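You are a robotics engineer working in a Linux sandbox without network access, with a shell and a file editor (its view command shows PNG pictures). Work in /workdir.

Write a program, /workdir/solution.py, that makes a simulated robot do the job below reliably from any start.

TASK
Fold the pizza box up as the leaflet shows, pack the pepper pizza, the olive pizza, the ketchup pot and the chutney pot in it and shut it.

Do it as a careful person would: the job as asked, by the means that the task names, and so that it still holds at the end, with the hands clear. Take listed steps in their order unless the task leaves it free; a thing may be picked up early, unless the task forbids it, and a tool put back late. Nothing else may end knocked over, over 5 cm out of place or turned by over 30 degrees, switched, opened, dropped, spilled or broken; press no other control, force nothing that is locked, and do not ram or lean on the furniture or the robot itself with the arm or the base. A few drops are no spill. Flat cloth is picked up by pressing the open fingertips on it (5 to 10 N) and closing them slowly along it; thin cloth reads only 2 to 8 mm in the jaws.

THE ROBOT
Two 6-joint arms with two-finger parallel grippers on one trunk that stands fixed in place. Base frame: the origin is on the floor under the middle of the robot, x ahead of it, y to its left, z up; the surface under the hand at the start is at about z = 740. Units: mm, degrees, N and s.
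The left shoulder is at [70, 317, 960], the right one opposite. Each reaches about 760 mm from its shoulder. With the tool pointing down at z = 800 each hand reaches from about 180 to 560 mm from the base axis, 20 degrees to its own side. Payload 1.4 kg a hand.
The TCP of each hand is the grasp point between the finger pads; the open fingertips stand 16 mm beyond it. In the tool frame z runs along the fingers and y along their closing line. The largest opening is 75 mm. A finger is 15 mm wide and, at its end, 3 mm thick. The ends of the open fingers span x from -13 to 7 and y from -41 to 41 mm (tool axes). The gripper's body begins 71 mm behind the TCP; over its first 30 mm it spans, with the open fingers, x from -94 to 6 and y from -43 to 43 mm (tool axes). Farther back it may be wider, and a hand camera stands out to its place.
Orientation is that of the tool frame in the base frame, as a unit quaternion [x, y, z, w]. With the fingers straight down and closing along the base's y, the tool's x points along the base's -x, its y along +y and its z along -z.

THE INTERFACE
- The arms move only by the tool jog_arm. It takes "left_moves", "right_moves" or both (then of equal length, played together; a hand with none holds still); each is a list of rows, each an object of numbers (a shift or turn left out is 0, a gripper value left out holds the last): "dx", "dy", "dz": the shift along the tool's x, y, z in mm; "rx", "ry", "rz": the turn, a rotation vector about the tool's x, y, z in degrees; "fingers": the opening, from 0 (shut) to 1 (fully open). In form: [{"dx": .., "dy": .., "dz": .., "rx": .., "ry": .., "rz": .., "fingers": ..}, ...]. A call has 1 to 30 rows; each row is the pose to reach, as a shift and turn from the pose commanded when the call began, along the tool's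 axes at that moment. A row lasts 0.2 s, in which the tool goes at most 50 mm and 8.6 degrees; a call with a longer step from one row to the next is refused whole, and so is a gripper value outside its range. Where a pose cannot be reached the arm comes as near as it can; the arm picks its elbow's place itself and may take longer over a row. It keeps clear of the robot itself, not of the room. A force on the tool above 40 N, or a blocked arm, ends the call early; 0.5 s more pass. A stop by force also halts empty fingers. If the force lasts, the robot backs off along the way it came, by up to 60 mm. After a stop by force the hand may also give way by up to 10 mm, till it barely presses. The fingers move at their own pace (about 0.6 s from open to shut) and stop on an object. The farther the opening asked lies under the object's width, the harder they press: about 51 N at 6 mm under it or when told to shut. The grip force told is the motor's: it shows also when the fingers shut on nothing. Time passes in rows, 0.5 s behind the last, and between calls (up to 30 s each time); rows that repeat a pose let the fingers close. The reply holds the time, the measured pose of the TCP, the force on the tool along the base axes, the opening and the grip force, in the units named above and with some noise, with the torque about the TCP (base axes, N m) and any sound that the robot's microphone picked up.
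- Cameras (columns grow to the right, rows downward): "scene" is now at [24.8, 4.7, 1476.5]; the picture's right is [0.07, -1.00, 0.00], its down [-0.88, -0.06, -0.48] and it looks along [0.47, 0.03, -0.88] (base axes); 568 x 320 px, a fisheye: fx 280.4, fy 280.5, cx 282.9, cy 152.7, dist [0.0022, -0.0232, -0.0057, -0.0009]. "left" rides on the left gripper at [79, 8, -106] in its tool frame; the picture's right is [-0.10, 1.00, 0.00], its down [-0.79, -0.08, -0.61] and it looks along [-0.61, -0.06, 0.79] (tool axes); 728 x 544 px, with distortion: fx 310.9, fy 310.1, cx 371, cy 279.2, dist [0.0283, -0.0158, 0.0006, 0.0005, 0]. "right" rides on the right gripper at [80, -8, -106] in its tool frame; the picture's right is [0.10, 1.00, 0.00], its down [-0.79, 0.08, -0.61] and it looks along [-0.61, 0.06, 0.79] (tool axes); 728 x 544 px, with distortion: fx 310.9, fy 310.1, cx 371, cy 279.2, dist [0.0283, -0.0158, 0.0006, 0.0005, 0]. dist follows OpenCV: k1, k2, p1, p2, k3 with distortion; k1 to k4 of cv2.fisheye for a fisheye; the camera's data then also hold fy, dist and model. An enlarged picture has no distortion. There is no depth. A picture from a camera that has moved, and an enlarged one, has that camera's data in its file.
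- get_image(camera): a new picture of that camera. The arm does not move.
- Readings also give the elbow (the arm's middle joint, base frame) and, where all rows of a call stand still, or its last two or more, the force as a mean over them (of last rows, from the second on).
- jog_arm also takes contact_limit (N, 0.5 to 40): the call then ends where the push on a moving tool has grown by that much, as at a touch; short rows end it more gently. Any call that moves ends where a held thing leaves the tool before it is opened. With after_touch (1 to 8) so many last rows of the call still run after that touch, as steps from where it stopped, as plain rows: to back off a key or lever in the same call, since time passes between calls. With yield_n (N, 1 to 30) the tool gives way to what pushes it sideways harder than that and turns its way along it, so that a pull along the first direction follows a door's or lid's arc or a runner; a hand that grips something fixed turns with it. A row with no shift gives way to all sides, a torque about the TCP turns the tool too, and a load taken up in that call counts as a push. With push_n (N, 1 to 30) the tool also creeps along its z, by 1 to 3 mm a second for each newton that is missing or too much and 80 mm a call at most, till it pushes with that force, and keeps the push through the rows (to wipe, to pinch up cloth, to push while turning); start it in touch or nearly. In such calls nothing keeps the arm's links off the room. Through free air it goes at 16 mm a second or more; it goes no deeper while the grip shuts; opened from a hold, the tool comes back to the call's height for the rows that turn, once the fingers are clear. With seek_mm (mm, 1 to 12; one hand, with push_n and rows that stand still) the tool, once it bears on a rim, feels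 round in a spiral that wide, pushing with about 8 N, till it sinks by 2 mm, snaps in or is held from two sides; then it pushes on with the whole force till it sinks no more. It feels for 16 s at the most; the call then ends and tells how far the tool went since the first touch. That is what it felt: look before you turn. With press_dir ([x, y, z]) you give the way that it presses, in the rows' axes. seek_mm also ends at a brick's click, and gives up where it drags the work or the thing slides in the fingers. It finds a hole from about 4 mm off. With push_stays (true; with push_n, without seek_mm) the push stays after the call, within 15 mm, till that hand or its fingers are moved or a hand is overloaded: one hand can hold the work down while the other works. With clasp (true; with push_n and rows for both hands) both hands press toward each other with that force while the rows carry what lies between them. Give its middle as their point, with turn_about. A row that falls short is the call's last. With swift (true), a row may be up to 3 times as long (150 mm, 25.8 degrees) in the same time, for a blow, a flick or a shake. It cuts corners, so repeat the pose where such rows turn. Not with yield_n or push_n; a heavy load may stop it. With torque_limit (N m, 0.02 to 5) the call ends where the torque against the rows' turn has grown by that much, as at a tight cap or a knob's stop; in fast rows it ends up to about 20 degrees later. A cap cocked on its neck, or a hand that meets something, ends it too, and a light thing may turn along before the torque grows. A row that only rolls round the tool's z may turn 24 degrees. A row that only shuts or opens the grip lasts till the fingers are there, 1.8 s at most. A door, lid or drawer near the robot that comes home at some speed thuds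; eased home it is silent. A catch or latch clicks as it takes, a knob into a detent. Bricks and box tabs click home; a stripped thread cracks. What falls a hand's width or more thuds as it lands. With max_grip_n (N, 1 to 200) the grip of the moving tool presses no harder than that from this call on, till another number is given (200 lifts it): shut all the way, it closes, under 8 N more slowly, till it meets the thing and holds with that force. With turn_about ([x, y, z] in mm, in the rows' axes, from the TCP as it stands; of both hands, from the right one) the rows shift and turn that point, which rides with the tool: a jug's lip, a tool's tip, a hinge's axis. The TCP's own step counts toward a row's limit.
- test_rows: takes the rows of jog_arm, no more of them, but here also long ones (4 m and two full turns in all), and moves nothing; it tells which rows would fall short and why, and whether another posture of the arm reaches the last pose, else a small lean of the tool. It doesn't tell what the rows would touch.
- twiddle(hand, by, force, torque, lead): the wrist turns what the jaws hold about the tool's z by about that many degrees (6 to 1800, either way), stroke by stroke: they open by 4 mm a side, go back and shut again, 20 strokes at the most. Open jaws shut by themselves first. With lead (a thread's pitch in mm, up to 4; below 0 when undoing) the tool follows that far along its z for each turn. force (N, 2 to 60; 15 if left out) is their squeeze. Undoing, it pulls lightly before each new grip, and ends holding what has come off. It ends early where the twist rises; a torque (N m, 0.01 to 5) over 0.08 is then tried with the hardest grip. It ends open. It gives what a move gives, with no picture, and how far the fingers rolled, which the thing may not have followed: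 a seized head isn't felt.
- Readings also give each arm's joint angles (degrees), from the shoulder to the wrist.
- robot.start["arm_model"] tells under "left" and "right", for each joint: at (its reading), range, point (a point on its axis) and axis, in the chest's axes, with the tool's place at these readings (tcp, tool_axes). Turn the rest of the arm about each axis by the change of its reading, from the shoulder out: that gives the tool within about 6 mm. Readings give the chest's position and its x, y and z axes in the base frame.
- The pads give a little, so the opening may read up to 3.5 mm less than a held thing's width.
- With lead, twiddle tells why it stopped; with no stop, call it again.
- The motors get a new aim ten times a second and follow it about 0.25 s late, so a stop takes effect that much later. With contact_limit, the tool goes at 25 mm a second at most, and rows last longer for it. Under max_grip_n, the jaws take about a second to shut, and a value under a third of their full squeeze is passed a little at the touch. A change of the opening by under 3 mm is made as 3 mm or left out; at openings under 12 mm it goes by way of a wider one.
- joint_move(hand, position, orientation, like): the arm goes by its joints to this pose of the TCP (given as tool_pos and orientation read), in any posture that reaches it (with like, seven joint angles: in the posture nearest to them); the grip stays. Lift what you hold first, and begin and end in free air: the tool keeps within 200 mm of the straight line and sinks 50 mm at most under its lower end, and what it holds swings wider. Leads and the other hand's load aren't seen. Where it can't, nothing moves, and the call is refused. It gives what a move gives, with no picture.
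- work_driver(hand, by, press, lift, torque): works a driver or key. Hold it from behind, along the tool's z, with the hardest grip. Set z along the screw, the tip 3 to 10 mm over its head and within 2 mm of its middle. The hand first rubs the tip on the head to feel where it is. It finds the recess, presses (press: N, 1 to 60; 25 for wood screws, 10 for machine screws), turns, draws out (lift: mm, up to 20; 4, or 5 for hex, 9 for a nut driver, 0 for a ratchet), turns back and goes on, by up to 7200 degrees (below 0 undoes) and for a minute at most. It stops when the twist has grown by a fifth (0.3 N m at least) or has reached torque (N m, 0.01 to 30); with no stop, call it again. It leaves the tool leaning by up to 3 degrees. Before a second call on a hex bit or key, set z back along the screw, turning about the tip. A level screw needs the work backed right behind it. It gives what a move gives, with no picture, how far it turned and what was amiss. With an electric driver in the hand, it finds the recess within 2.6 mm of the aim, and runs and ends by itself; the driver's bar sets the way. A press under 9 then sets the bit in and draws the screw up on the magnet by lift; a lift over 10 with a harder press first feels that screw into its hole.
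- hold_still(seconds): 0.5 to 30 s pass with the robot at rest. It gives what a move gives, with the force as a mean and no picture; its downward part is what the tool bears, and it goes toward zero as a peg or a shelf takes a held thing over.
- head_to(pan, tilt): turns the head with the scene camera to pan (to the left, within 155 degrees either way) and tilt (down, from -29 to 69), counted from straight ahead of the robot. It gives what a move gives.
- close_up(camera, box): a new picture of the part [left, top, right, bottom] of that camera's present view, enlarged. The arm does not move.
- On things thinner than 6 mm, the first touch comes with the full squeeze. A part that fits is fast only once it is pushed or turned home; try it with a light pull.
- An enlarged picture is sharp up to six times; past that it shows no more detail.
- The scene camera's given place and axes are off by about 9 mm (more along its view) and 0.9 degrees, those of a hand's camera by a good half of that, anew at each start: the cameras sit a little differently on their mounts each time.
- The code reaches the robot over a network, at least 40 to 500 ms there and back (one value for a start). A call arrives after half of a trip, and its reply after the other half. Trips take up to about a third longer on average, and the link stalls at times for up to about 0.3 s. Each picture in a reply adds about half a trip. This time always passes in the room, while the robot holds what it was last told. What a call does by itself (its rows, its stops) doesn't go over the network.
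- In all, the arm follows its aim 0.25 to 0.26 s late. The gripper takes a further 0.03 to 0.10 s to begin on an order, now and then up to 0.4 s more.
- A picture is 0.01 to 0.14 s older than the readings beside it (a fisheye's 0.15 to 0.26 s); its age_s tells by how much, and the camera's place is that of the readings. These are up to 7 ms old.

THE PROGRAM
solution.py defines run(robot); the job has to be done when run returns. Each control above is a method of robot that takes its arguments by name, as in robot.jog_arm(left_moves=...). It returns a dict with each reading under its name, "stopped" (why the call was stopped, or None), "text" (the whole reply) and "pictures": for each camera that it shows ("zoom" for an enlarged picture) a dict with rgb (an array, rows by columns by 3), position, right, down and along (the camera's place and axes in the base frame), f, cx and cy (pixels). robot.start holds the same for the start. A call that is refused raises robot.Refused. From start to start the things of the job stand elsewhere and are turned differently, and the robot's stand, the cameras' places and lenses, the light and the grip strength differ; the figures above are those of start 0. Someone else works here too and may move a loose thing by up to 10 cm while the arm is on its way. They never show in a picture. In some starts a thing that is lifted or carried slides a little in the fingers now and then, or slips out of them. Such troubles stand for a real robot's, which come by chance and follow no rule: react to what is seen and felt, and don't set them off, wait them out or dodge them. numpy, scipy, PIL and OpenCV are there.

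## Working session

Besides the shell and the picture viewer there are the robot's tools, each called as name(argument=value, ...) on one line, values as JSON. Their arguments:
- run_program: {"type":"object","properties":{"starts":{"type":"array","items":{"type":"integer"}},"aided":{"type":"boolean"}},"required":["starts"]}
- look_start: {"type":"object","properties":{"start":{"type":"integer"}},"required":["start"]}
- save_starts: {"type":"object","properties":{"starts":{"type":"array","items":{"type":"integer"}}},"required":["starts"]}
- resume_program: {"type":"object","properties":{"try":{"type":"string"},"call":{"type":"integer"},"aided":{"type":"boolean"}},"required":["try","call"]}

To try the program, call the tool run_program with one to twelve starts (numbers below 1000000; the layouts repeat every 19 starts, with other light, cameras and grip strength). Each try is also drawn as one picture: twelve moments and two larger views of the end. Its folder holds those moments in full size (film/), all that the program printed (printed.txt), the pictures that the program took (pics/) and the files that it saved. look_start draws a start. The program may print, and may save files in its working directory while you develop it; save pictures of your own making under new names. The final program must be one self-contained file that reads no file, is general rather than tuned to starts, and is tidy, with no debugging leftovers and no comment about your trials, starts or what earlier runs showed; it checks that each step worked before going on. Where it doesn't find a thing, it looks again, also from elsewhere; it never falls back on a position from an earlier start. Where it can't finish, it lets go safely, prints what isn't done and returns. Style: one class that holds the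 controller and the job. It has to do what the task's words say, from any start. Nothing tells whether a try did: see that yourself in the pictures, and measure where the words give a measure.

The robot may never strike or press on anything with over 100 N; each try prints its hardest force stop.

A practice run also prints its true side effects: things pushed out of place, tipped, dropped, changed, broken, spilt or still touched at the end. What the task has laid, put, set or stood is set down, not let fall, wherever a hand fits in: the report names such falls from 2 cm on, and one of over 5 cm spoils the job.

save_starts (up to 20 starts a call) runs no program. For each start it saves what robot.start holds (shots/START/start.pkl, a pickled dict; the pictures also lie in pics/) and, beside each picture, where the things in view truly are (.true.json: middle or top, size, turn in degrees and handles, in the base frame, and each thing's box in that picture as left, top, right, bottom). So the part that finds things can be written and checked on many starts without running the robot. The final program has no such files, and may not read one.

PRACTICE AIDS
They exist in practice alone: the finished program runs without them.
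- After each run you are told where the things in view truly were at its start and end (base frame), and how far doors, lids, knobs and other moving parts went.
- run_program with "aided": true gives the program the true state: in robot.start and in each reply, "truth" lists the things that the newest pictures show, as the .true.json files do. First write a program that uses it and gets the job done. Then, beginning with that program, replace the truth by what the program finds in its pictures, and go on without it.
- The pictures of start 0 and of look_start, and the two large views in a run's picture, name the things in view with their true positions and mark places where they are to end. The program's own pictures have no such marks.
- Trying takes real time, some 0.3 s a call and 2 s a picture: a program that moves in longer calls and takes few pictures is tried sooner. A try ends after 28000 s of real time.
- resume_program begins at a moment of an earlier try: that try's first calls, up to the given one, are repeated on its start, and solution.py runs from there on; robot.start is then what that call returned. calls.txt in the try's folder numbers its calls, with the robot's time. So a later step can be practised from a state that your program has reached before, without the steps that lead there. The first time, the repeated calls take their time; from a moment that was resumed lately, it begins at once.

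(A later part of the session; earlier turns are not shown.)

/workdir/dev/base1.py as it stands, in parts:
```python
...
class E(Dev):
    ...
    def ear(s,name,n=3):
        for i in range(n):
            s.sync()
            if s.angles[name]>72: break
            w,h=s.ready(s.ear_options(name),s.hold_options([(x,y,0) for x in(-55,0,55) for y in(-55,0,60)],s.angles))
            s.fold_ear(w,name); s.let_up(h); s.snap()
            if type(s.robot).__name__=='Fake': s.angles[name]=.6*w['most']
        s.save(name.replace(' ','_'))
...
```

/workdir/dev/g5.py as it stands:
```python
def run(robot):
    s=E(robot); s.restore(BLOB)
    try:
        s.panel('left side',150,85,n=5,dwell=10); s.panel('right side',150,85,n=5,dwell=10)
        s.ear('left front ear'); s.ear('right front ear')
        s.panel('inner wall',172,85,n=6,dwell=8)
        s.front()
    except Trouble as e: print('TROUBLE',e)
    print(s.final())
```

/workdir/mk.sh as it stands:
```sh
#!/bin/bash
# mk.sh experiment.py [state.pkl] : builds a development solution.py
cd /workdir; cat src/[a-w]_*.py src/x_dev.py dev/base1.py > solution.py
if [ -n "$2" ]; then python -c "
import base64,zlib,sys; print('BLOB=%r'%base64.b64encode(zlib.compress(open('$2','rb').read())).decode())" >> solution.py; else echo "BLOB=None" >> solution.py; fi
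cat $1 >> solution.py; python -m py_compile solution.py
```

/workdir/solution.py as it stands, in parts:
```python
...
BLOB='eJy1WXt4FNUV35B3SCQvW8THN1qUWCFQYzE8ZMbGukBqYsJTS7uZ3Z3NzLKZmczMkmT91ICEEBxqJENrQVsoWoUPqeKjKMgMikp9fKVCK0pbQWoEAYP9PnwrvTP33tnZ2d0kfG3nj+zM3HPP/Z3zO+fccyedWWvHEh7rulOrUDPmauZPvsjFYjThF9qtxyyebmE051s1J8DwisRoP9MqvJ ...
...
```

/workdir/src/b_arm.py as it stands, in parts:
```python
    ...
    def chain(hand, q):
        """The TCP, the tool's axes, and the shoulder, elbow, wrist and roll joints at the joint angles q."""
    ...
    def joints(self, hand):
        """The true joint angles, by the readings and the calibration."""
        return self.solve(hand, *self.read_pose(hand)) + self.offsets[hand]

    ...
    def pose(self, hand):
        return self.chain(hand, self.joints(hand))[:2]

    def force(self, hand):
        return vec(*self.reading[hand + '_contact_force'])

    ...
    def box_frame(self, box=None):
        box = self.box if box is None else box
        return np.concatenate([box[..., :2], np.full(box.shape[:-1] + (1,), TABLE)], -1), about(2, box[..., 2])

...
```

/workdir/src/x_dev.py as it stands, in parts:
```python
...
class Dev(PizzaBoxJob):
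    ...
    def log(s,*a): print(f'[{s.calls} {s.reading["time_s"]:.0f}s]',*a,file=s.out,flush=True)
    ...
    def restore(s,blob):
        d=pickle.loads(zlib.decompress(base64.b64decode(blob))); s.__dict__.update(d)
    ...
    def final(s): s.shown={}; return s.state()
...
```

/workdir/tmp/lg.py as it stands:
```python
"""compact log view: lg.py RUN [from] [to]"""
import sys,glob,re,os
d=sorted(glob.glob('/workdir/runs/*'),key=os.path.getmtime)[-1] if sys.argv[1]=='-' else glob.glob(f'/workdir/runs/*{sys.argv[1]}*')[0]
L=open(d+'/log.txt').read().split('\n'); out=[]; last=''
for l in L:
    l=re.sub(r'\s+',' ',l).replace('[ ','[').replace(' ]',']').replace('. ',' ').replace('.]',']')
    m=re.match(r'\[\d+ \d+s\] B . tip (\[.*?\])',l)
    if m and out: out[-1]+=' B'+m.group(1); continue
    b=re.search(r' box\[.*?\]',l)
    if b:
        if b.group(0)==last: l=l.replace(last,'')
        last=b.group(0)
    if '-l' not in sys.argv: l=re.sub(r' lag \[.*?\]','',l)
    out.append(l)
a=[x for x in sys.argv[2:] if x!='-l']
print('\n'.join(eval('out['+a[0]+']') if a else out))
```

```bash
cd /workdir && cat > tmp/l <<'E'
#!/bin/bash
python /workdir/tmp/lg.py "$@" | sed -E 's/^\[([0-9]+) [0-9]+s\]/\1/; s/ tip / /; s/np.float64//g; s/array//g; s/; the commanded pose is now the measured one//' | cut -c1-200
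E
chmod +x tmp/l; tmp/l -
```

```text
376 wall l [21.2 -91.8 44.4] F [-7.4 -9 -3.6] w 75.1 g 0.3 LS=84 RFE=99 FW=88 WT=72 LFE=99 IW=7 box[303 -80 123]
377 tilted l [22.9 -97.7 42.8] F [5.1 1 -0.5] w 75.1 g 0.0 RFE=91 FW=83 LFE=91
380 STOPPED stopped in row 23 (left hand): the held thing left the tool
381 down l [20.3 -88 21.8] F [-2.7 -3.8 2.3] w 28.1 g 3.4 LS=90 RS=90 FW=90 WT=99 IW=51 box[301 -80 123] B[20.6 -60 24.3]
383 pinch l [20 -88.9 20] F [8 1 5.5] w 18.1 g 44.7 FW=89 WT=86 IW=79 box[301 -80 124]
385 pinch l [17.4 -90.1 18.7] F [7 2.9 2.2] w 8.4 g 57.9 RS=88 WT=69 IW=111 box[301 -80 123]
386 TEXT heard: click, click
386 eased l [18.1 -93.1 18] F [3.2 3.3 2.6] w 9.5 g 7.4 WT=80 IW=100
387 rest l [12.8 -112 85.2] F [-2.9 -0.4 -3.1] w 39.7 g 0.0 IW=98
390 SAVED front call 390
390 placements 184 ((2.07085957470902), ([302., -140., 138])) cpu 0.7
402 slid r [-106 -15 40] F [3.1 1.7 9] w 2.4 g 25.6 box[304 -140 137]
404 slid to [302 -140 138] [304 -140 137]
404 plan 0.38 right {'flip': 1, 'lean': 0, 'most': 145, 'askew': 0} x [-0.3 1 -0] z [0.1 0 -1] hold (([55., -55., 3]), ([-0.2, 0.2, -0.9])) cpu 0.9
410 hold l [60.7 -54.8 2.5] F [0.4 0.8 26.3] w 0.0 g 45.0
416 grip r [-117.3 120.2 31] F [6.1 0.2 2.3] w 2.7 g 23.8 box[306 -140 138]
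417 ear 33 r [-89.5 116.9 30.6] F [3 -0.2 6.5] w 2.4 g 23.6 LBE=31
418 ear 89 r [-71.8 88.5 30.8] F [1.7 1.7 2.9] w 2.7 g 23.4 LBE=88
419 ear 145 r [-85 58.3 30.7] F [-3.7 -1.4 0.1] w 2.7 g 24.4 LBE=145
423 rest r [-75.7 81 84] F [0.5 -0.9 -4.5] w 29.7 g 0.0 LBE=87
426 SAVED left_back_ear call 426
426 placements 173 ((3.164578864775468), ([426., -80., 108])) cpu 1.2
438 slid r [-101.3 -12.9 48.2] F [-1.4 3.5 0.4] w 2.4 g 24.0 box[426 -84 107] tilt1
440 slid to [426 -80 108] [426 -83 107]
440 plan 0.93 left {'flip': -1, 'lean': -24, 'most': 145, 'askew': 24} x [0.2 -0.9 -0.4] z [-0.2 0.4 -0.9] hold (([-55., 0., 3]), ([0., 0., -1])) cpu 1.4
450 hold r [-44.8 -25.9 0.9] F [0.2 -1.3 18.1] w 0.0 g 27.4 box[426 -83 107]
456 grip l [88.4 132.4 34.2] F [-0.4 -3.5 2.7] w 2.4 g 25.0 RBE=18 box[426 -82 107]
457 ear 56 l [69.8 117.7 34.6] F [-3.6 -3.4 7] w 2.4 g 24.8 RBE=56
458 ear 101 l [64.4 89.2 34.1] F [-0.8 -0.6 6.7] w 2.4 g 24.4 RBE=99 RS=90
459 ear 145 l [78.7 65.7 33.6] F [6.1 6.1 4.1] w 2.4 g 25.4 RBE=143
463 rest l [54.9 89.6 86.8] F [-0.5 -0.5 -4.4] w 30.5 g 0.1 RBE=85
466 SAVED right_back_ear call 466
```

```bash
cd /workdir && cat >> src/x_dev.py <<'E'
    def settle(s,h,goal,*a):
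        super().settle(h,goal,*a); e=s.pose(h)[0]-s.chain(h,goal[:6])[0]
        if np.linalg.norm(e)>3: s.log('UNSETTLED',h,e@s.box_frame()[1],'q',s.joints(h),'lack',goal[:6]-s.joints(h),'trim',s.trim[h],'F',s.force(h))
E
cat > dev/g7.py <<'E'
def run(robot):
    s=E(robot); s.restore(BLOB)
    try: s.ear('right back ear')
    except Trouble as e: print('TROUBLE',e)
    print(s.final())
E
./mk.sh dev/g7.py runs/034_start8/state_left_back_ear.pkl; sed -n 427,451p runs/034_start8/calls.txt | tr '\n' ';'
```

```text
427 840.6 s jog_arm;428 843.6 s jog_arm;429 844.6 s jog_arm;430 845.7 s jog_arm;431 846.5 s jog_arm;432 847.3 s jog_arm;433 851.0 s jog_arm;434 854.8 s jog_arm;435 855.6 s jog_arm;436 856.5 s jog_arm;437 857.3 s jog_arm;438 858.1 s jog_arm;439 860.1 s jog_arm;440 860.3 s get_image;441 862.3 s jog_arm;442 863.6 s jog_arm;443 864.9 s jog_arm;444 865.7 s jog_arm;445 866.5 s jog_arm;446 867.8 s jog_arm;447 869.2 s jog_arm;448 870.0 s jog_arm;449 871.0 s jog_arm;450 871.8 s jog_arm;451 878.6 s jog_arm;
```

resume_program(try="034_start8", call=426, aided=true)

```text
start 8: the program ran to its end; ended at 910 s after 40 calls; force stops 0; side effects: none; picture: runs/035_start8/film.png
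truly, at the start (base frame, mm): pizza box middle [340.0, -9.0, 741.0], turned 137.0 degrees; pepper pizza middle [720.0, -13.0, 755.0], turned 178.0 degrees; pizza box inside top [338.0, -10.0, 743.0], turned 137.0 degrees; olive pizza middle [719.0, 73.0, 755.0], turned -178.0 degrees; ketchup pot middle [757.0, 181.0, 760.0], turned -180.0 degrees; chutney pot middle [681.0, 181.0, 760.0], turned -180.0 degrees; pizza box back wall middle [256.0, -98.0, 741.0], turned to -0.0 degrees (shut 90.0, open 0.0); pizza box left back ear middle [349.0, -184.0, 741.0], turned to 0.0 degrees (shut 90.0, open 0.0); pizza box left side middle [432.0, -96.0, 741.0], turned to 0.0 degrees (shut 90.0, open 0.0); pizza box lid middle [177.0, -183.0, 741.0], turned to 0.0 degrees (shut 90.0, open 0.0); pizza box left lid wing middle [259.0, -265.0, 741.0], turned to 0.0 degrees (shut 90.0, open 0.0); pizza box right front ear middle [331.0, 167.0, 741.0], turned to -0.0 degrees (shut 90.0, open 0.0); pizza box right back ear middle [164.0, -11.0, 741.0], turned to 0.0 degrees (shut 90.0, open 0.0); pizza box right side middle [247.0, 77.0, 741.0], turned to 0.0 degrees (shut 90.0, open 0.0); pizza box right lid wing middle [89.0, -106.0, 741.0], turned to 0.0 degrees (shut 90.0, open 0.0); box leaflet middle [530.0, -304.0, 873.0], turned -144.0 degrees
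truly, at the end (base frame, mm): pizza box middle [426.0, -83.0, 741.0], turned 107.0 degrees; pepper pizza middle [720.0, -13.0, 755.0], turned 178.0 degrees; pizza box inside top [424.0, -83.0, 743.0], turned 107.0 degrees; olive pizza middle [719.0, 73.0, 755.0], turned -178.0 degrees; ketchup pot middle [757.0, 181.0, 760.0], turned -180.0 degrees; chutney pot middle [681.0, 181.0, 760.0], turned -180.0 degrees; pizza box right back ear middle [313.0, -40.0, 766.0], turned to 85.4 degrees (shut 90.0, open 0.0); pizza box wall top middle [515.0, -55.0, 792.0], turned to 80.8 degrees (shut 90.0, open 0.0); pizza box left front ear middle [536.0, -124.0, 766.0], turned to 89.6 degrees (shut 90.0, open 0.0); pizza box left side middle [455.0, -179.0, 767.0], turned to 91.5 degrees (shut 90.0, open 0.0); pizza box inner wall middle [511.0, -56.0, 768.0], turned to 98.3 degrees (shut 90.0, open 0.0); pizza box front wall middle [518.0, -54.0, 767.0], turned to 89.5 degrees (shut 90.0, open 0.0); pizza box right side middle [396.0, 14.0, 767.0], turned to 90.2 degrees (shut 90.0, open 0.0); pizza box back wall middle [309.0, -118.0, 741.0], turned to -0.0 degrees (shut 90.0, open 0.0); pizza box right front ear middle [494.0, 14.0, 766.0], turned to 89.6 degrees (shut 90.0, open 0.0); pizza box left back ear middle [356.0, -180.0, 766.0], turned to 86.5 degrees (shut 90.0, open 0.0)
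truly, parts that move: pizza box back wall turns from 90 (shut) to 0 (open) degrees: -0 at the start, -0.9 to -0 on the way, -0 at the end; pizza box left back ear turns from 90 (shut) to 0 (open) degrees: 0 at the start, -16.6 to 146 on the way, 86.5 at the end; pizza box left side turns from 90 (shut) to 0 (open) degrees: 0 at the start, 0 to 91.5 on the way, 91.5 at the end; pizza box lid turns from 90 (shut) to 0 (open) degrees: 0 at the start, 0 to 0 on the way, -0 at the end; pizza box left lid wing turns from 90 (shut) to 0 (open) degrees: 0 at the start, 0 to 0 on the way, 0 at the end; pizza box right front ear turns from 90 (shut) to 0 (open) degrees: -0 at the start, -0 to 99 on the way, 89.6 at the end; pizza box right back ear turns from 90 (shut) to 0 (open) degrees: 0 at the start, 0 to 144 on the way, 85.4 at the end; pizza box right side turns from 90 (shut) to 0 (open) degrees: 0 at the start, 0 to 90.5 on the way, 90.2 at the end
LBE=86 LS=92 RFE=90 RBE=85 RS=90 FW=90 WT=81 LFE=90 IW=98 box[426. -83. 107.]
```

```bash
cd /workdir && tmp/l -
```

```text
426 placements 173 ((3.164578864775468), ([426., -80., 108])) cpu 1.8
432 UNSETTLED right [-8 -14.6 11] q [20.2 28.2 104.5 41.8 91.1 -28.3] lack [0 2.1 0 2.6 0.1 0.5] trim [-0.4 3 -1.9 3 0.4 -1.1] F [-5.6 -2.6 1]
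438 UNSETTLED right [0.1 -12.5 16.6] q [17.9 49.3 74.3 52.9 91.3 0.2] lack [0 2.3 0.3 1 -0 -0.3] trim [-0.2 3 -0.9 3 -0.1 -0.1] F [-9.9 -2 -0.6]
438 slid r [-100.9 -13.5 48.5] F [1.2 10 -0.6] w 2.2 g 24.0 box[423 -84 107]
440 slid to [426 -80 108] [424 -84 107]
440 plan 0.93 left {'flip': -1, 'lean': -24, 'most': 145, 'askew': 24} x [0.2 -0.9 -0.4] z [-0.2 0.4 -0.9] hold (([-55., 0., 3]), ([0., 0., -1])) cpu 2.1
445 UNSETTLED right [1.3 -11.2 12.9] q [25.4 50.5 77.7 49 89.7 -21.6] lack [0.1 1.7 0.4 0.7 0.3 0.1] trim [-0.2 3 -0 3 -1.3 -1.4] F [0.7 1 1.3]
450 hold r [-44.7 -30.1 1.3] F [0.5 -2.8 17.4] w 0.0 g 28.7 box[424 -84 107]
456 grip l [88.2 133.2 33.7] F [5.4 -0.7 0.8] w 2.4 g 25.1
457 ear 56 l [68.8 117.5 34.2] F [-4.3 -2.9 6] w 2.4 g 25.0
458 ear 101 l [63.8 89.1 34] F [-3.9 -0.9 5.3] w 2.4 g 24.7 RS=90
459 ear 145 l [78.2 65.5 33.1] F [3.6 4.6 2.4] w 2.4 g 25.6
463 rest l [55.1 89.4 86.8] F [-1.4 -0.3 -4.3] w 30.5 g 0.0 RBE=85
466 SAVED right_back_ear call 466
```

```bash
cd /workdir && wc -l src/* dev/base1.py dev/g5.py && cat mk.sh
```

```text
  150 src/a_head.py
  306 src/b_arm.py
  163 src/c_see.py
   85 src/d_plan.py
  149 src/e_fold.py
   90 src/f_straddle.py
   77 src/g_slide.py
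   44 src/x_dev.py
   57 dev/base1.py
    9 dev/g5.py
 1130 total
#!/bin/bash
# mk.sh experiment.py [state.pkl] : builds a development solution.py
cd /workdir; cat src/[a-w]_*.py src/x_dev.py dev/base1.py > solution.py
if [ -n "$2" ]; then python -c "
import base64,zlib,sys; print('BLOB=%r'%base64.b64encode(zlib.compress(open('$2','rb').read())).decode())" >> solution.py; else echo "BLOB=None" >> solution.py; fi
cat $1 >> solution.py; python -m py_compile solution.py
```

```bash
cd /workdir && cat src/a_head.py src/b_arm.py
```

```text
"""Folds a pizza box from its flat blank, packs two pizzas and two pots into it and shuts it.

Lengths are mm and angles degrees. The box frame has its origin on the table under the middle of the
base, x toward the box's right side, y toward its lid and z up.
"""
import itertools
import re

import cv2
import numpy as np
from scipy.ndimage import map_coordinates
from scipy.optimize import least_squares
from scipy.spatial.transform import Rotation

HANDS = ('left', 'right')
OTHER = {'left': 'right', 'right': 'left'}
TABLE = 740.0
X, Y, Z = np.eye(3)

# The arms: six joints each, the left one mirrored.
MIRROR = {'left': -1, 'right': 1}
JOINT_MIN = np.array([-148.0, -88, 24, -88, 2, -118])
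JOINT_MAX = np.array([173.0, 118, 175, 88, 178, 118])
STIFFNESS = np.array([300.0, 380, 300, 13, 14, 11])  # N m / rad
UPPER_ARM, FOREARM, WRIST, ELBOW_BEND = 264.0, 252.3, 73.8, 13.77
WRIST_TO_TCP = np.array([44.0, 0, 166.5])
OPEN, TIP = 75.0, 16.0
PARKED = np.array([-75.0, 0, 95, 85, 90, 0])
PLATFORM = np.array([[-120.0, -395, 850], [162, 395, 897]])
# Balls that fill a finger (x, y beyond its pad, z, radius) and the rest of the hand (x, y, z, radius).
FINGER_BALLS = np.array([[0, 3, 0, 4], [-18, 3, 0, 4], [-2, 7, -19, 8], [-36, 7, -19, 8], [-8, 14, -44, 14],
                         [-40, 14, -44, 14], [-72, 14, -44, 14], [-15, 16, -66, 20], [-72, 16, -66, 20.0]])
HAND_BALLS = np.array([[-44, 0, -88, 45], [-44, 0, -125, 38], [-44, 0, -166, 42], [82, 0, -115, 26],
                       [42, 0, -125, 16], [5, 0, -130, 16.0]])
LINK_RADII = np.array([40.0, 42, 40, 40, 42, 55, 45, 45])


def mirrored(outline):
    return [(-x, y) for x, y in outline[::-1]]


def symmetric(half):
    return half + mirrored(half)


# The blank. Each panel: its parent, a point on its crease, the axis it folds about, its outline.
PANELS = {
    'base': (None, None, None, symmetric([(101.6, -96.6), (101.6, 96.6)])),
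    'front wall': ('base', (0, -96.6), -X, symmetric([(102.4, -146.6), (102.4, -96.6)])),
    'wall top': ('front wall', (0, -146.6), -X, symmetric([(98, -153.3), (98, -146.6)])),
    'inner wall': ('wall top', (0, -153.3), -X, symmetric(
        [(37.6, -199.3), (40.7, -202.6), (71.2, -202.6), (73.7, -199.3), (94.9, -199.3), (97.7, -153.3)])),
    'back wall': ('base', (0, 96.6), X, symmetric([(101.5, 96.6), (101.5, 146.7)])),
    'lid': ('back wall', (0, 146.7), X, symmetric([(97.1, 146.7), (97.1, 329.5)])),
    'flap': ('lid', (0, 329.5), X, symmetric([(92, 329.5), (80.3, 371.4)])),
}
SIDES = {'right': 1, 'left': -1}
for _side, _sign in SIDES.items():
    _flip = list if _sign > 0 else mirrored
    PANELS.update({
        f'{_side} side': ('base', (_sign * 101.6, 0), -_sign * Y, _flip(
            [(101.6, -93.1), (151.5, -93.1), (151.5, 93.1), (101.6, 93.1)])),
        f'{_side} front ear': (f'{_side} side', (0, -93.1), -X, _flip(
            [(104.8, -93.1), (104.8, -151.8), (138.3, -151.8), (148.8, -133), (148.8, -93.1)])),
        f'{_side} back ear': (f'{_side} side', (0, 93.1), X, _flip(
            [(105, 93.1), (149.2, 93.1), (149.2, 130), (139.3, 149.5), (105, 149.5)])),
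        f'{_side} wing': ('lid', (_sign * 97.1, 0), -_sign * Y, _flip(
            [(97.1, 153), (104.8, 154.2), (112.9, 159.3), (122, 168.8), (131.2, 182), (139.3, 198.3),
             (139.3, 306), (97.1, 322.8)])),
    })
SLOT = [(37.2, -92), (74.5, -92), (74.5, -87), (37.2, -87)]
CARD = 3.0
# What has to lie on the table.
BORNE = np.array([[-85, -96, 0], [85, -96, 0], [-85, 150, 0], [85, 150, 0], [-30, 330, 0], [30, 330, 0.0]])


def vec(*values):
    return np.array(values, float)


def unit(v):
    return v / np.linalg.norm(v, axis=-1, keepdims=True)


def turn(vector):
    """Rotation matrices of rotation vectors in degrees."""
    v = np.radians(np.asarray(vector, float))
    return Rotation.from_rotvec(v.reshape(-1, 3)).as_matrix().reshape(v.shape + (3,))


def turn_vector(matrix):
    return np.degrees(Rotation.from_matrix(matrix.reshape(-1, 3, 3)).as_rotvec()).reshape(matrix.shape[:-1])


def about(axis, angle):
    """Rotation matrices about the axis number 0, 1 or 2."""
    a = np.radians(angle)
    m = np.zeros(np.shape(a) + (3, 3))
    i, j = (axis + 1) % 3, (axis + 2) % 3
    m[..., axis, axis] = 1
    m[..., i, i] = m[..., j, j] = np.cos(a)
    m[..., j, i] = np.sin(a)
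    m[..., i, j] = -m[..., j, i]
    return m


def apply(matrix, v):
    return (matrix @ np.asarray(v, float)[..., None])[..., 0]


def cos_sin(angle):
    return np.cos(np.radians(angle)), np.sin(np.radians(angle))


def inside(outline, points):
    a = np.asarray(outline, float)
    b = np.roll(a, -1, 0)
    x, y = points[..., :1], points[..., 1:2]
    crossing = a[:, 0] + (y - a[:, 1]) * (b[:, 0] - a[:, 0]) / (b[:, 1] - a[:, 1] + 1e-12)
    return (((a[:, 1] > y) != (b[:, 1] > y)) & (x < crossing)).sum(-1) % 2 == 1


def box_distance(points, low, high):
    """Signed distance from an upright box."""
    d = np.maximum(low - points, points - high)
    return np.linalg.norm(np.maximum(d, 0), axis=-1) + np.minimum(d.max(-1), 0)


class Trouble(Exception):
    """A step did not work out."""


class PizzaBoxJob:
    """The controller of both arms and the job."""

    def __init__(self, robot):
        self.robot = robot
        self.reading = robot.start
        self.aim = {hand: self.read_pose(hand) for hand in HANDS}
        self.heard = ''
        self.adrift = {hand: True for hand in HANDS}
        self.opening = {hand: OPEN for hand in HANDS}
        self.offsets = {hand: np.zeros(6) for hand in HANDS}
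        self.trim = {hand: np.zeros(6) for hand in HANDS}
        self.mounts = {camera: np.zeros(6) for camera in HANDS + ('scene',)}
        self.random = np.random.default_rng(0)
        self.box = None
        self.angles = {name: 0.0 for name in PANELS if name != 'base'}
        self.obstacles = {}
        self.rim = self.rim_points()

    # ---------------------------------------------------------------- kinematics

    @staticmethod
    def chain(hand, q):
        """The TCP, the tool's axes, and the shoulder, elbow, wrist and roll joints at the joint angles q."""
        s = MIRROR[hand]
        frame = about(2, s * q[..., 0])
        joints = [vec(60, -300 * s, 960) + 20 * frame[..., 0]]
        pitches = np.cumsum(q[..., 1:4], -1) - [0, ELBOW_BEND, 0]
        for i, length in enumerate((UPPER_ARM, FOREARM, WRIST)):
            link = frame @ about(1, pitches[..., i])
            joints.append(joints[-1] + length * link[..., 2])
        axes = link @ about(0, s * (q[..., 4] - 90)) @ about(2, s * q[..., 5])
        return joints[-1] + axes @ WRIST_TO_TCP, axes, joints

    @staticmethod
    def solve(hand, position, axes):
        """The joint angles for a pose of the TCP; out of reach, the arm is stretched toward it."""
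        s = MIRROR[hand]
        w = position - axes @ WRIST_TO_TCP - vec(60, -300 * s, 960)
        swing = np.degrees(np.arctan2(w[..., 1], w[..., 0]))
        m = about(2, -swing) @ axes
        pitch = np.degrees(np.arctan2(m[..., 0, 2], m[..., 2, 2])) % 360
        yaw = np.degrees(np.arcsin(np.clip(-m[..., 1, 2], -1, 1)))
        n = about(0, -yaw) @ about(1, -pitch) @ m
        roll = np.degrees(np.arctan2(n[..., 1, 0], n[..., 0, 0]))
        c, sn = cos_sin(pitch)
        r, z = np.hypot(w[..., 0], w[..., 1]) - 20 - WRIST * sn, w[..., 2] - WRIST * c
        bend = np.arccos(np.clip((r * r + z * z - UPPER_ARM ** 2 - FOREARM ** 2) / (2 * UPPER_ARM * FOREARM), -1, 1))
        shoulder = np.degrees(np.arctan2(r, z) - np.arctan2(FOREARM * np.sin(bend), UPPER_ARM + FOREARM * np.cos(bend)))
        elbow = np.degrees(bend) + ELBOW_BEND
        return np.stack([s * swing, shoulder, elbow, pitch - shoulder - elbow, 90 + s * yaw, s * roll], -1)

    def joint_margin(self, hand, q):
        q = q - self.offsets[hand]
        return np.minimum(q - JOINT_MIN, JOINT_MAX - q).min(-1)

    def read_pose(self, hand):
        return vec(*self.reading[hand + '_tool_pos']), Rotation.from_quat(self.reading[hand + '_orientation']).as_matrix()

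    def joints(self, hand):
        """The true joint angles, by the readings and the calibration."""
        return self.solve(hand, *self.read_pose(hand)) + self.offsets[hand]

    def aimed_joints(self, hand):
        return self.solve(hand, *self.aim[hand]) + self.offsets[hand] - self.trim[hand]

    def pose(self, hand):
        return self.chain(hand, self.joints(hand))[:2]

    def force(self, hand):
        return vec(*self.reading[hand + '_contact_force'])

    def spring(self, hand, q, point, force):
        """How far the soft joints must be aimed past q for a point of the tool to push with this force."""
        position, axes, _ = self.chain(hand, q + np.vstack([np.zeros(6), 0.01 * np.eye(6)]))
        moved = position + axes @ point
        torque = (moved[1:] - moved[0]) @ force / np.radians(0.01) / 1000
        return np.clip(np.degrees(torque / STIFFNESS), -9.5, 9.5)

    # ---------------------------------------------------------------- motion

    def call(self, control, **arguments):
        reply = getattr(self.robot, control)(**arguments)
        if 'left_tool_pos' in reply:
            self.reading = reply
        self.heard += str(reply.get('heard', ''))
        return reply

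    def play(self, paths, **options):
        """Plays rows of true joint angles and opening (7 numbers each), for one hand or for both together.
        Gives why it ended early, or None, and the number of rows that are done."""
        count = max(len(path) for path in paths.values())
        for first in range(0, count, 30):
            moves, ends = {}, {}
            for hand, path in paths.items():
                rows = np.asarray(path)[np.minimum(np.arange(first, min(first + 30, count)), len(path) - 1)]
                position, axes, _ = self.chain(hand, rows[:, :6] - self.offsets[hand] + self.trim[hand])
                origin, frame = self.aim[hand]
                values = np.c_[(position - origin) @ frame, turn_vector(frame.T @ axes), np.clip(rows[:, 6] / OPEN, 0, 1)]
                moves[hand + '_moves'] = [dict(zip(('dx', 'dy', 'dz', 'rx', 'ry', 'rz', 'fingers'), row))
                                          for row in values.tolist()]
                ends[hand] = (position[-1], axes[-1]), rows[-1, 6]
            reply = self.call('jog_arm', **moves, **options)
            short = [f'{key}: {reply[key]}' for key in reply if 'hand out of reach' in key]
            stopped = reply['stopped'] or ''.join(short)
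            for hand, (aim, opening) in ends.items():
                self.aim[hand] = self.read_pose(hand) if stopped else aim
                self.opening[hand] = opening
                self.adrift[hand] |= bool(short)
            if stopped:
                row = re.search(r'row (\d+)', stopped)
                return stopped, first + (int(row[1]) if row else 0)
        return None, count

    def anchor(self, hand):
        """Makes sure of the commanded pose, from which the rows count."""
        position, axes = self.aim[hand]
        try:
            self.call('joint_move', hand=hand, position=position.tolist(), like=self.reading[hand + '_joint angles'],
                      orientation=Rotation.from_matrix(axes).as_quat().tolist())
            self.adrift[hand] = False
        except self.robot.Refused:
            pass

    def rows_through(self, hand, waypoints, step=45.0, spin=8.0):
        """Rows from the present aim through the waypoints, straight in the joints between them."""
        rows = [np.r_[self.aimed_joints(hand), self.opening[hand]]]
        for waypoint in waypoints:
            for count in itertools.count(1):
                part = np.linspace(rows[-1], waypoint, count + 1)
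                position, axes, _ = self.chain(hand, part[:, :6])
                turns = np.linalg.norm(turn_vector(axes[:-1].transpose(0, 2, 1) @ axes[1:]), axis=1)
                if np.linalg.norm(np.diff(position, axis=0), axis=1).max() <= step and turns.max() <= spin:
                    break
            rows += list(part[1:])
        return rows[1:]

    def waypoint(self, hand, place, axes, opening=None, finger=0, force=(0, 0, 0)):
        """Joint angles and opening that put a fingertip (-1, 1, or 0 for between them) at a place, pushing."""
        opening = self.opening[hand] if opening is None else opening
        point = vec(0, finger * opening / 2, TIP)
        q = self.solve(hand, place - axes @ point, axes)
        return np.r_[q + self.spring(hand, q, point, vec(*force)), opening]

    def fingertip(self, hand, finger=0):
        position, axes = self.pose(hand)
        return position + axes @ vec(0, finger * self.reading[hand + '_grip_width'] / 2, TIP)

    def move(self, waypoints, step=12.0, rest=0, holding=False, **options):
        """Moves each hand through its waypoints; a stop by force is trouble. Tells whether a hold has lasted."""
        paths = {hand: self.rows_through(hand, points, step) for hand, points in waypoints.items()}
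        paths = {hand: path + path[-1:] * rest for hand, path in paths.items()}
        for _ in range(3):
            stopped, done = self.play(paths, **options)
            if not stopped or holding and 'left the tool' in stopped:
                return not stopped
            if 'left the tool' not in stopped and 'out of reach' not in stopped:
                break
            paths = {hand: self.rows_through(hand, path[done:] or path[-1:]) for hand, path in paths.items()}
        raise Trouble(f'the arm was stopped: {stopped}')

    def bear_down(self, hand, row, finger, force):
        """Trims the aim till the fingertip presses down with this force."""
        for _ in range(3):
            lacking = force - self.force(hand)[2]
            if abs(lacking) < 3.5:
                break
            self.trim[hand] = self.trim[hand] + self.spring(hand, row[:6], vec(0, finger * row[6] / 2, TIP), -np.clip(lacking, -10, 10) * Z)
            self.move({hand: [row]})

    def settle(self, hand, goal, step=20.0):
        """Goes to a waypoint in free air and trims the aim till the joints have got there."""
        self.move({hand: [goal]}, step)
        for _ in range(3):
            lacking = goal[:6] - self.joints(hand)
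            tips = [self.chain(hand, q) for q in (goal[:6], goal[:6] - lacking)]
            if np.linalg.norm(tips[0][0] - tips[1][0]) < 1.3 and abs(lacking).max() < 1:
                break
            self.trim[hand] = np.clip(self.trim[hand] + lacking, -3, 3)
            self.move({hand: [goal]})

    # ---------------------------------------------------------------- keeping clear

    @staticmethod
    def hand_balls(opening):
        fingers = FINGER_BALLS + [0, opening / 2, 0, 0]
        return np.vstack([fingers, fingers * [1, -1, 1, 1], HAND_BALLS])

    def arm_balls(self, hand, q, opening):
        """Middles and radii of balls that fill the hand and the arm."""
        position, axes, (shoulder, elbow, wrist, roll) = self.chain(hand, q)
        balls = self.hand_balls(opening)
        links = [(wrist + roll) / 2, wrist, 0.75 * wrist + 0.25 * elbow, (wrist + elbow) / 2,
                 0.25 * wrist + 0.75 * elbow, elbow, (2 * elbow + shoulder) / 3, (elbow + 2 * shoulder) / 3]
        middles = position[..., None, :] + balls[:, :3] @ np.swapaxes(axes, -1, -2)
        return np.concatenate([middles, np.stack(links, -2)], -2), np.r_[balls[:, 3], LINK_RADII]

    def room_distance(self, points):
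        """Distance from the platform, the leaflet and whatever else stands on the table."""
        distance = box_distance(points, *PLATFORM)
        for origin, yaw, low, high, lean in self.obstacles.values():
            local = (points - origin) @ about(2, yaw)
            d = box_distance(local, low, high)
            if lean:
                c, s = cos_sin(lean)
                d = np.maximum(d, local[..., 2] * s - (local[..., 1] - low[1]) * c)
            distance = np.minimum(distance, d)
        return distance

    def card_distance(self, points, angles, skip=()):
        """Distance of points in the box frame from the box's panels."""
        distance = np.full(points.shape[:-1], 1e3)
        for name, (axes, shift) in self.panel_frames(angles).items():
            if name not in skip:
                outline = np.array(PANELS[name][3])
                low, high = np.r_[outline.min(0), 0], np.r_[outline.max(0), CARD]
                distance = np.minimum(distance, box_distance((points - shift) @ axes, low, high))
        return distance

    @staticmethod
    def gap(first, second):
        """The least distance between two sets of balls."""
        (a, ra), (b, rb) = first, second
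        squares = (a * a).sum(-1)[..., :, None] + (b * b).sum(-1)[..., None, :] - 2 * a @ np.swapaxes(b, -1, -2)
        return (np.sqrt(np.maximum(squares, 0)) - ra[:, None] - rb).min((-1, -2))

    def clearance(self, hand, q, opening):
        """How far the arm stays from everything at these joint angles, beyond what the other arm needs."""
        middles, radii = self.arm_balls(hand, q, opening)
        other = self.arm_balls(OTHER[hand], self.joints(OTHER[hand]), self.opening[OTHER[hand]])
        distance = np.minimum(self.room_distance(middles), middles[..., 2] - TABLE - 12)
        if self.box is None:
            distance = np.minimum(distance, middles[..., 2] - TABLE - 100)
        else:
            distance = np.minimum(distance, self.card_distance(self.in_box(middles), self.angles) - 12)
        return np.minimum((distance - radii).min(-1), self.gap((middles, radii), other) - 25)

    def route(self, hand, goal, opening):
        """Waypoints through free air to the goal's joint angles."""
        ends = np.array([self.aimed_joints(hand), goal])
        width = max(opening, self.opening[hand])
        at_ends = self.clearance(hand, ends, width)
        places = self.chain(hand, ends)[0]
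        shares = np.linspace(0, 1, 9)[1:, None]

        def shortfalls(vias):
            corners = np.concatenate([np.tile(ends[0], (len(vias), 1, 1)), vias, np.tile(goal, (len(vias), 1, 1))], 1)
            steps = np.diff(corners, axis=1)
            q = corners[:, :-1, None] + steps[:, :, None] * shares
            away = np.linalg.norm(self.chain(hand, q)[0][..., None, :] - places, axis=-1)
            wanted = np.minimum((at_ends - 3 + 0.2 * away).min(-1), 30)
            return np.maximum(wanted - self.clearance(hand, q, width), 0), np.linalg.norm(steps, axis=-1)

        best = ends[0] + (goal - ends[0]) * vec(0.2, 0.5, 0.8)[:, None]
        if shortfalls(best[None])[0].max() == 0:
            return [goal]
        for number in range(24):
            noise = self.random.normal(size=(30, 3, 6)) + self.random.normal(size=(30, 1, 6))
            vias = best + noise * [8, 10, 12, 14, 10, 10] * self.random.uniform(0.1, 1.3, (30, 1, 1))
            vias[0], vias[1:8, :, 1] = best, vias[1:8, :, 1] - (15 if number == 0 else 0)
            vias = np.clip(vias, JOINT_MIN + self.offsets[hand] + 4, JOINT_MAX + self.offsets[hand] - 4)
            lacking, lengths = shortfalls(vias)
            worst = lacking.max((1, 2))
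            chosen = np.argmin(30 * worst + (lacking.mean(2) * lengths).sum(1) + lengths.sum(1))
            best = vias[chosen]
            if worst[chosen] < number / 4:
                break
        if worst[chosen] > 20:
            raise Trouble(f'no free way for the {hand} arm')
        return list(best) + [goal]

    def travel(self, hand, goal, rest=0):
        """Goes through free air to a waypoint."""
        self.trim[hand] = np.zeros(6)
        if self.adrift[hand]:
            self.anchor(hand)
        self.move({hand: [np.r_[q, goal[6]] for q in self.route(hand, goal[:6], goal[6])]}, 45, rest)

    def park(self, *hands):
        for hand in hands:
            if abs(self.aimed_joints(hand) - PARKED).max() > 8:
                self.travel(hand, np.r_[PARKED, OPEN])

    # ---------------------------------------------------------------- the box's shape

    def box_frame(self, box=None):
        box = self.box if box is None else box
        return np.concatenate([box[..., :2], np.full(box.shape[:-1] + (1,), TABLE)], -1), about(2, box[..., 2])

    def in_box(self, points):
        origin, axes = self.box_frame()
        return (points - origin) @ axes

    def in_room(self, points):
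        origin, axes = self.box_frame()
        return origin + np.asarray(points, float) @ axes.T

    @staticmethod
    def panel_frames(angles):
        """For each panel, the turn and shift that take it from the flat blank to its folded place."""
        frames = {'base': (np.eye(3), np.zeros(3))}
        for name, (parent, crease, axis, _) in PANELS.items():
            if parent:
                axes, shift = frames[parent]
                pivot, fold = vec(*crease, CARD / 2), turn(axis * angles[name])
                frames[name] = axes @ fold, shift + axes @ (pivot - fold @ pivot)
        return frames

    @staticmethod
    def rim_points(spacing=5.0):
        """Points along the cut edges of the flat blank: their panels, places and outward directions."""
        names, places, outward = [], [], []
        loops = [(name, panel[3], 1) for name, panel in PANELS.items()] + [('base', SLOT, -1), ('base', mirrored(SLOT), -1)]
        for name, outline, sign in loops:
            for a, b in zip(np.array(outline), np.roll(outline, -1, 0)):
                count = max(1, int(np.linalg.norm(b - a) / spacing))
                points = a + (b - a) * (np.arange(count)[:, None] + 0.5) / count
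                normal = sign * unit(b - a)[::-1] * [1, -1]
                joined = np.any([inside(panel[3], points + 0.7 * normal) for other, panel in PANELS.items() if other != name], 0)
                for point in points[~joined]:
                    names.append(name)
                    places.append(np.r_[point, CARD / 2])
                    outward.append(np.r_[normal, 0])
        return np.array(names), np.array(places), np.array(outward)
```

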